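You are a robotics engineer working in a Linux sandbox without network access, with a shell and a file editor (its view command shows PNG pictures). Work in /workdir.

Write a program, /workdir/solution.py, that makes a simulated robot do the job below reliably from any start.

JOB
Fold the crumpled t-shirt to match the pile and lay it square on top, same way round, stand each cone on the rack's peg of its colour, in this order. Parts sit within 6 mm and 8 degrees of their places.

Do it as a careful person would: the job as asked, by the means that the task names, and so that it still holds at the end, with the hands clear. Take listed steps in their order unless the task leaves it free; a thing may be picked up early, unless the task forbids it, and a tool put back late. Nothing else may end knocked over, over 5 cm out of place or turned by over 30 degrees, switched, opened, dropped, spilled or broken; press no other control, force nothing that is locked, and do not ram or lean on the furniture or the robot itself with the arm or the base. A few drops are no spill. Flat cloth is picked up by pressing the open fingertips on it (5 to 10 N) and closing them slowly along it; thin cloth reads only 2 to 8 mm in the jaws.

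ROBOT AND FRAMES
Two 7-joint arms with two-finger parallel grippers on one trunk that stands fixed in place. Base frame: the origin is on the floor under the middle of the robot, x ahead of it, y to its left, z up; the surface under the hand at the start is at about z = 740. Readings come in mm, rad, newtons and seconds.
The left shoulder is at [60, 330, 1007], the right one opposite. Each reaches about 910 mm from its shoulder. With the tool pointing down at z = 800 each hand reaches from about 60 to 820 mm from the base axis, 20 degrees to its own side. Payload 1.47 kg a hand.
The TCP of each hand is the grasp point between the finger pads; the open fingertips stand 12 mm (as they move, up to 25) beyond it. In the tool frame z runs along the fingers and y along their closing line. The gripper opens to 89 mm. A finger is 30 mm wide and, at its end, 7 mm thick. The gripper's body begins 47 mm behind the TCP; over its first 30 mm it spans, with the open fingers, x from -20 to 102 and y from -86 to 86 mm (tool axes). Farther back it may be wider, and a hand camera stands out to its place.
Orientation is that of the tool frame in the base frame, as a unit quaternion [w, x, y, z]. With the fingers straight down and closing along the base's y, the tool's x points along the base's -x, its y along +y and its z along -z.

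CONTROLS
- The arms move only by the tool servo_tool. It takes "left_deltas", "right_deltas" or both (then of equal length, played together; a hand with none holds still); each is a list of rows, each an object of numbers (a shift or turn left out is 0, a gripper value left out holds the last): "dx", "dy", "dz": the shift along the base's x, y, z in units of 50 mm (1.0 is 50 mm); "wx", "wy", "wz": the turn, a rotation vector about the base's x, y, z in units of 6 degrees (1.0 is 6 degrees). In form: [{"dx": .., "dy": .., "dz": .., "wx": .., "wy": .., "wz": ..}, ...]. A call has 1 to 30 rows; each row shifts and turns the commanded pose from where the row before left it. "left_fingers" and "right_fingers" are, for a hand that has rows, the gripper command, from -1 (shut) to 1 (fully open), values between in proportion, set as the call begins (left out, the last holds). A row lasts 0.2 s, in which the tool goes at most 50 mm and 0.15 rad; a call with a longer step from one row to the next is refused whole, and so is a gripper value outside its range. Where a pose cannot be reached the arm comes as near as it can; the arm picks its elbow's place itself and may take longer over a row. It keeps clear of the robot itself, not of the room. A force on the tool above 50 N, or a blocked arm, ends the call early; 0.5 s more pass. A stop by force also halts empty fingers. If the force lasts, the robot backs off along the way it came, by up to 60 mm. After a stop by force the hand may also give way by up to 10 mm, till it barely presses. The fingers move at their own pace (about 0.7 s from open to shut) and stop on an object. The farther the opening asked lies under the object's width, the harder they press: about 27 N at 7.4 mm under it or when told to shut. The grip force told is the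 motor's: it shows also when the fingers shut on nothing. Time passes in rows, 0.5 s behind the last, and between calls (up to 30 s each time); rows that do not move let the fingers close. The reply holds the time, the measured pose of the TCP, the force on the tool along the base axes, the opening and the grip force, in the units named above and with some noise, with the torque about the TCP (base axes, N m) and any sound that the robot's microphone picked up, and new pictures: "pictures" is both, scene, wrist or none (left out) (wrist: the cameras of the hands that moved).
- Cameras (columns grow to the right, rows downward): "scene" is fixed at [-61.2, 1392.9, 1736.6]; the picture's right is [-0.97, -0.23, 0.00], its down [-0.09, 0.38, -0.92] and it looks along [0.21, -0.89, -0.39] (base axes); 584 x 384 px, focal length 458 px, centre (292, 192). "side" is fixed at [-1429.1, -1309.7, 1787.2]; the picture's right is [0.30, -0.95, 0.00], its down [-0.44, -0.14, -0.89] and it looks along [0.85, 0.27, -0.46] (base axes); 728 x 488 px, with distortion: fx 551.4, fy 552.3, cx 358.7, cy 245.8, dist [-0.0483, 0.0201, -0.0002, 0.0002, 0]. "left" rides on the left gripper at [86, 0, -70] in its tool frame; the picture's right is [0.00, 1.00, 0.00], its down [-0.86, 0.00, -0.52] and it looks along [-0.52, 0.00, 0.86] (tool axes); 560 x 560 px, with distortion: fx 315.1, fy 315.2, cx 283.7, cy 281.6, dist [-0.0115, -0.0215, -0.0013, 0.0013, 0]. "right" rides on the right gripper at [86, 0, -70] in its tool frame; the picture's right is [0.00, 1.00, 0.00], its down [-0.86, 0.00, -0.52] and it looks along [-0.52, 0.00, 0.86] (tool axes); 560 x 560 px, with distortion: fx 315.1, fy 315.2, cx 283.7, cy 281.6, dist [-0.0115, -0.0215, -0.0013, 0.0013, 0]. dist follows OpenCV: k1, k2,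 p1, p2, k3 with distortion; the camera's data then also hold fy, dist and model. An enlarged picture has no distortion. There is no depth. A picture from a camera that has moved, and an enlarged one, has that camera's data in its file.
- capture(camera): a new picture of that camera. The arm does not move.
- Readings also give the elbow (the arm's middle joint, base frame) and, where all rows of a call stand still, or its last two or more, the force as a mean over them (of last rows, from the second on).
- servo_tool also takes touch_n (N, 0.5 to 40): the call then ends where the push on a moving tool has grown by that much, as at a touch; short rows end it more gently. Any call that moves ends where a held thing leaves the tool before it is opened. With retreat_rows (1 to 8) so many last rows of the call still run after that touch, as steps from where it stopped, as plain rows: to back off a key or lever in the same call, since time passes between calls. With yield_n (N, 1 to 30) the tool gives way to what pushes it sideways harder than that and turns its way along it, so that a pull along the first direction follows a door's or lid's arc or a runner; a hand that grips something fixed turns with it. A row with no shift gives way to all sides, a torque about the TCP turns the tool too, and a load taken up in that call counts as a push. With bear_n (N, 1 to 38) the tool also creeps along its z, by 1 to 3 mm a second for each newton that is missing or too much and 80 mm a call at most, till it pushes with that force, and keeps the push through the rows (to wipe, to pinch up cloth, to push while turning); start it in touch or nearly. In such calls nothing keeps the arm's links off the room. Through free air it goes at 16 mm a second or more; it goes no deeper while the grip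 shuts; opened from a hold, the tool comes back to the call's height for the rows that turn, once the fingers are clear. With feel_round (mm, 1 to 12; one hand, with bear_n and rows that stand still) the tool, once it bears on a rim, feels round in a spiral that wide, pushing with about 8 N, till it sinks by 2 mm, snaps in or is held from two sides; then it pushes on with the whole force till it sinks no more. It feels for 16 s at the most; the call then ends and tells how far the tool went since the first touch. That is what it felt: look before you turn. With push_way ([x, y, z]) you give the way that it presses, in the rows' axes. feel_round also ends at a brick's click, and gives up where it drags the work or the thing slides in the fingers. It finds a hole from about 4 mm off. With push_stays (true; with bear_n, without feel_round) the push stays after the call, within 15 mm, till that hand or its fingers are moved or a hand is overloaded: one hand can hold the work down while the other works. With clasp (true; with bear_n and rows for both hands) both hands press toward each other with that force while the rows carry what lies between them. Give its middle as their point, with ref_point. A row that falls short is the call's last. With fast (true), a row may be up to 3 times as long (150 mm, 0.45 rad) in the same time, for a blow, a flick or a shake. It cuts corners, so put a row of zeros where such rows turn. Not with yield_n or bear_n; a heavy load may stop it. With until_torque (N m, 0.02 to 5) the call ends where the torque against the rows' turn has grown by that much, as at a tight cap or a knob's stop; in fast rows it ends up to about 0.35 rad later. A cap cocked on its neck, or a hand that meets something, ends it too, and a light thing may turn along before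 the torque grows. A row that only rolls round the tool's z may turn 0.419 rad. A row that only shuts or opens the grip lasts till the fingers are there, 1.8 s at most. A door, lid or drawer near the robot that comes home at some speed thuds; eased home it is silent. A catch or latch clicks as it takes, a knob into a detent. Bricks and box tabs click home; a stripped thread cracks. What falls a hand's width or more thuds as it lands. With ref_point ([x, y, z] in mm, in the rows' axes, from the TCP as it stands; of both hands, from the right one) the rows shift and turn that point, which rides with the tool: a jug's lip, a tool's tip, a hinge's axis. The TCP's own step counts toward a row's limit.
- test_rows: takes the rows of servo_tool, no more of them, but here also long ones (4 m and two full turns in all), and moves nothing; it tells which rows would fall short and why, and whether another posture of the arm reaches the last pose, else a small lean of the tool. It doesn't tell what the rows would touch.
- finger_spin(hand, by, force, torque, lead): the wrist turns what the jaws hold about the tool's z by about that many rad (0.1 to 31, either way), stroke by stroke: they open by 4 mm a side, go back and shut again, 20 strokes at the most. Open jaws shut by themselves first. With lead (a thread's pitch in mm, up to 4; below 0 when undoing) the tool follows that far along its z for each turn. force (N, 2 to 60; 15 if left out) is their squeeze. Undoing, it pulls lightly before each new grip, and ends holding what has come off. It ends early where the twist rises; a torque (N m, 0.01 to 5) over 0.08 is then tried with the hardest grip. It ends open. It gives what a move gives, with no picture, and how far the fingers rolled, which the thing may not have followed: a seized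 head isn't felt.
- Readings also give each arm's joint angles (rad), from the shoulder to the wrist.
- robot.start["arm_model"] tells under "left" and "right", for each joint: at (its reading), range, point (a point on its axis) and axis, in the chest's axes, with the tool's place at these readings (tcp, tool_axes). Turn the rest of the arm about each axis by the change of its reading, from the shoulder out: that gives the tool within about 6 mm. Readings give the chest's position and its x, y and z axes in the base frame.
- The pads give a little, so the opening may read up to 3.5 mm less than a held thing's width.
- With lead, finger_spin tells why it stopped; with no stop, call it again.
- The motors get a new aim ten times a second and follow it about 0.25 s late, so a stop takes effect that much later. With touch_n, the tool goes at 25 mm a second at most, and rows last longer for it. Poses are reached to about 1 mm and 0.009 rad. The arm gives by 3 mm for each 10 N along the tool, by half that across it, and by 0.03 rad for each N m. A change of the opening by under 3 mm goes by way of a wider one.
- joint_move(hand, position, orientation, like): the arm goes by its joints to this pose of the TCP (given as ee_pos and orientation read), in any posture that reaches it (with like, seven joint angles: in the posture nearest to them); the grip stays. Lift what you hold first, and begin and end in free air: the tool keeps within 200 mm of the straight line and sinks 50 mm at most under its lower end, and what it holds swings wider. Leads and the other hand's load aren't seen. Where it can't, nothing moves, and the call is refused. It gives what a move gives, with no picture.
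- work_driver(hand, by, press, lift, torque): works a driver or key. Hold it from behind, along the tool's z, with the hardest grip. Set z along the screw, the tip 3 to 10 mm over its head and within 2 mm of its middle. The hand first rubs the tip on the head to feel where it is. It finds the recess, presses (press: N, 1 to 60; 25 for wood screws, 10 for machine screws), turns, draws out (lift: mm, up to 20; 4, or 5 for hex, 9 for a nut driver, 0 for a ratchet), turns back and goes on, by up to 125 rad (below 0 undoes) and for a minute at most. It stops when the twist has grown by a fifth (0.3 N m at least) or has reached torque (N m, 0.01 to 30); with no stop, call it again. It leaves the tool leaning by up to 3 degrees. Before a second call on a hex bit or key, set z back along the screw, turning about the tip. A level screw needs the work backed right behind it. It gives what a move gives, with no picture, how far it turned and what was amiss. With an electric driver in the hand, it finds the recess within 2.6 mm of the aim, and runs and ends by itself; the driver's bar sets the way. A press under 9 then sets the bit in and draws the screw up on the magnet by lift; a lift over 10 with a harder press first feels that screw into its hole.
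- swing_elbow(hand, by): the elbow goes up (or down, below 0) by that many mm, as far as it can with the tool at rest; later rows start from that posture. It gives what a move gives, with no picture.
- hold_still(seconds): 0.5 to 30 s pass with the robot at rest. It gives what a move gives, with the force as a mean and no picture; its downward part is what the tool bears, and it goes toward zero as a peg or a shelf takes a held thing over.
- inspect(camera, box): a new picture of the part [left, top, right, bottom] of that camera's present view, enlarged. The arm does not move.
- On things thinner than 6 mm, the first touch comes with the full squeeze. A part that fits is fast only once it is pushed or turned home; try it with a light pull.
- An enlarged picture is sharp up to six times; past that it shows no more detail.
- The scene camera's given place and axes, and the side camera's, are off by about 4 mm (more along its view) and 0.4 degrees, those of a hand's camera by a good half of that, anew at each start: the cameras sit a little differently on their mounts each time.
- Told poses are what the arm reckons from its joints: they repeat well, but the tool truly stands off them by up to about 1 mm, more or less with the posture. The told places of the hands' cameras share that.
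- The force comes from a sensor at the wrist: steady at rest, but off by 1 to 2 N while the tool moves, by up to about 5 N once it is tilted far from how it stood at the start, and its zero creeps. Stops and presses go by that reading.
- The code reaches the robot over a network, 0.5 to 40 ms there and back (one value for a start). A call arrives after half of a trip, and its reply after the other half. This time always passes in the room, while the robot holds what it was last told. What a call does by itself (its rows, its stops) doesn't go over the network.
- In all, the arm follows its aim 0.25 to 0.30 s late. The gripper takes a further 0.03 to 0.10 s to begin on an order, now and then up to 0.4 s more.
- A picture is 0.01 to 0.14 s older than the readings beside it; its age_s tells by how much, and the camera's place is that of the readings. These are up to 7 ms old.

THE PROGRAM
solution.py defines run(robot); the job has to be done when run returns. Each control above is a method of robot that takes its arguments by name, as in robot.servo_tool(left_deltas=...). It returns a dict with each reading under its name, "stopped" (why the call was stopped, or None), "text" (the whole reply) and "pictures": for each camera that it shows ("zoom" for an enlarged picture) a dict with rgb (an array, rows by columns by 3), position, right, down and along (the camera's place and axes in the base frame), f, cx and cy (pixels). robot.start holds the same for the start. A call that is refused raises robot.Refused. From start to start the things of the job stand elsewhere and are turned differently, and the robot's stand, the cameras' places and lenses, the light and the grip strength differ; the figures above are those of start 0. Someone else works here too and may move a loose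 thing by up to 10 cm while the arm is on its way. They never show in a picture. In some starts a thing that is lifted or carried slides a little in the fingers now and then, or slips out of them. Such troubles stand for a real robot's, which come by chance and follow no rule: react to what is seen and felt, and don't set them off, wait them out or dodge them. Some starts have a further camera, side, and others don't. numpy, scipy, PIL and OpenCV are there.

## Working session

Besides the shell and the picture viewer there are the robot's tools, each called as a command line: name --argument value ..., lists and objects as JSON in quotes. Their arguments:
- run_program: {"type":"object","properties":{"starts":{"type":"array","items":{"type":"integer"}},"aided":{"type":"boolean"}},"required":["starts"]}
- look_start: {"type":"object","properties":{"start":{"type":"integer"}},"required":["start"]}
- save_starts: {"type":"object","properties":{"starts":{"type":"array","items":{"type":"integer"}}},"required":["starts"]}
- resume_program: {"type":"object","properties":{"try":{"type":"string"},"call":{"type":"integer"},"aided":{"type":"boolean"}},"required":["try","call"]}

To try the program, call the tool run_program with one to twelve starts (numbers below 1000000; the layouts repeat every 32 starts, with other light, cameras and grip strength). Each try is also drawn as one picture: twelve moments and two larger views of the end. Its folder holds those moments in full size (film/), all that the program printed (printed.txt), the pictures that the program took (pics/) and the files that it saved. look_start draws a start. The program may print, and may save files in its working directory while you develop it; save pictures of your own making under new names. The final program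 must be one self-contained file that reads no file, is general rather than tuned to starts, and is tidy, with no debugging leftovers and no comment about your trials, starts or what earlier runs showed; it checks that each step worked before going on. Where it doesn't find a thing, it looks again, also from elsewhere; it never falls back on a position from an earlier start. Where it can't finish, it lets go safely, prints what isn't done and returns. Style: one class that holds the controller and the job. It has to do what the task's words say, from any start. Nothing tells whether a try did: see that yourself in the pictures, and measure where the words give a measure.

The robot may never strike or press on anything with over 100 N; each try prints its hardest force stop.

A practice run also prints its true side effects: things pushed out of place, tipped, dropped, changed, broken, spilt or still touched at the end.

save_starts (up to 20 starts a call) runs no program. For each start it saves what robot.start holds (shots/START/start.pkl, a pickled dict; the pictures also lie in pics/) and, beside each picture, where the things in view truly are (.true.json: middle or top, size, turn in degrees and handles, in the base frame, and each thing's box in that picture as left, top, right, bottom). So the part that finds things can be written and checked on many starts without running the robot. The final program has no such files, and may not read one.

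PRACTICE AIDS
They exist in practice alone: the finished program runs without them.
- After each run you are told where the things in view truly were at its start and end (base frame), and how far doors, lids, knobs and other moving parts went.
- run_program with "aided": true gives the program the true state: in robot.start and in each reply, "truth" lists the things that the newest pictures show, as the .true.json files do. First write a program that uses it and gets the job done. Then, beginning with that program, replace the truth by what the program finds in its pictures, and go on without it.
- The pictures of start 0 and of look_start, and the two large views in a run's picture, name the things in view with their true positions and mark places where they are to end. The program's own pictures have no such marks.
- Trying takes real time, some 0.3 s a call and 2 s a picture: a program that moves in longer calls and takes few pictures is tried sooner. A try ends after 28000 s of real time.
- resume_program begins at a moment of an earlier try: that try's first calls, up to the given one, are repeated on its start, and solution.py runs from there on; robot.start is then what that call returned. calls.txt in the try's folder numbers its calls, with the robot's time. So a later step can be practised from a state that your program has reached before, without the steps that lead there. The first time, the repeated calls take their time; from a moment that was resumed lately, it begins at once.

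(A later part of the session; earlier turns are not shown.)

```bash
cd /workdir; timeout 40 python3 dev/story.py end 030_; grep -n "rack has moved" -B22 -A8 src/60_cones.py | head -90
```

```text
runs/030_start224 13 [-110.  -98.] [102. 110.] [212. 209.]
runs/030_start226 7 [-113.  -87.] [101. 101.] [215. 188.]
runs/030_start227 11 [-115. -100.] [105.  99.] [221. 199.]
runs/030_start229 16 [-112. -112.] [102.  96.] [215. 208.]
runs/030_start233 7 [-109.  -87.] [104. 101.] [214. 188.]
runs/030_start236 13 [-110.  -92.] [107. 110.] [217. 202.]
runs/030_start238 14 [-113.  -84.] [115. 100.] [228. 184.]
runs/030_start240 7 [-114.  -94.] [103. 103.] [217. 198.]
runs/030_start242 48 [-107.  -94.] [112. 114.] [219. 208.]
runs/030_start246 7 [-107.  -93.] [120. 102.] [227. 194.]
runs/030_start251 34 [-114.  -91.] [102.  92.] [216. 183.]
runs/030_start254 77 [-103. -110.] [107.  89.] [210. 199.]
217-        return spots[np.unravel_index(worth.argmax(), worth.shape)]
218-
219-    def take_upright(self, colour, goal):
220-        """Takes a cone so that it hangs plumb; one that lay or leant is first stood up in the lane."""
221-        for _ in range(4):
222-            tilt = self.take_cone(colour, goal)
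223-            if self.cones[colour].axis[2] > 0.999:
224-                return tilt
225-            self.set_down(colour, self.lane_spot(colour), tilt)
226-        raise Trouble("the %s cone won't stand" % colour)
227-
228-    def peg_base(self, colour):
229-        return np.array([*self.pegs(self.rack)[colour], RACK_TOP])
230-
231-    def stand_on_peg(self, colour):
232-        tilt = self.take_upright(colour, self.peg_base(colour))
233-        middle = np.array([*self.rack[:2], RACK_TOP])
234-        self.carry_cone(colour, self.view_pose(middle, free_yaw("right", middle), 310.0, 0.1))
235-        rack = self.rack_in(self.snap(), middle[:2].round())
236-        if rack is None:
237-            self.set_down(colour, self.lane_spot(colour), tilt)
238-            self.find_rack()
239:            raise Trouble("the rack has moved")
240-        self.rack = rack
241-        cone = Cone(colour, self.peg_base(colour), UP, 1.0)
242-        pose = self.standing_hold(cone, tilt)[1]
243-        self.carry_cone(colour, shifted(pose, dz=115), shifted(pose, dz=PEG_HEIGHT + 15))
244-        if self.lower(shifted(pose, dz=PEG_HEIGHT - 12), 12.0) > 4:
245-            self.grip({"right": 0.0}, rows=2, bear_n=8, feel_round=7, push_way=[0, 0, -1])
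246-        here = self.pose("right")
247-        if here[2] > pose[2] + 12 and self.lower(shifted(here, dz=pose[2] + 10 - here[2])) > 14:
```

View /workdir/dev/v.jpg

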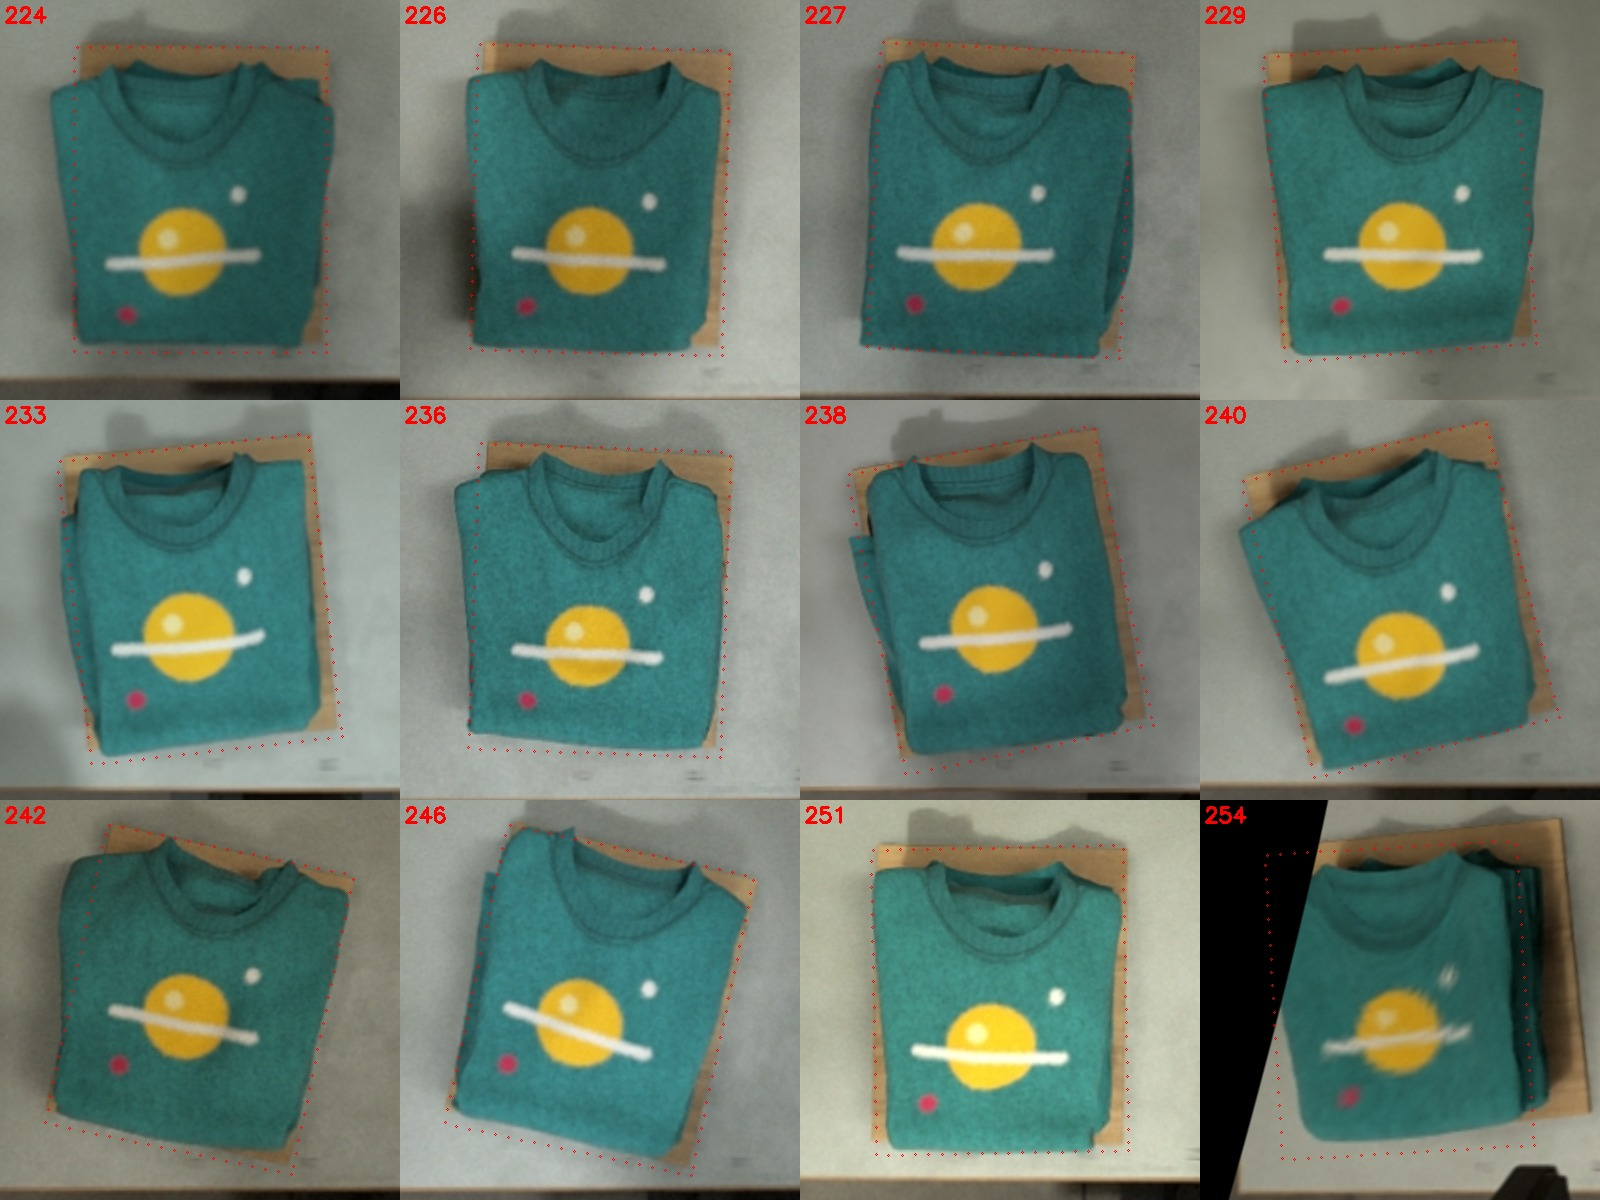

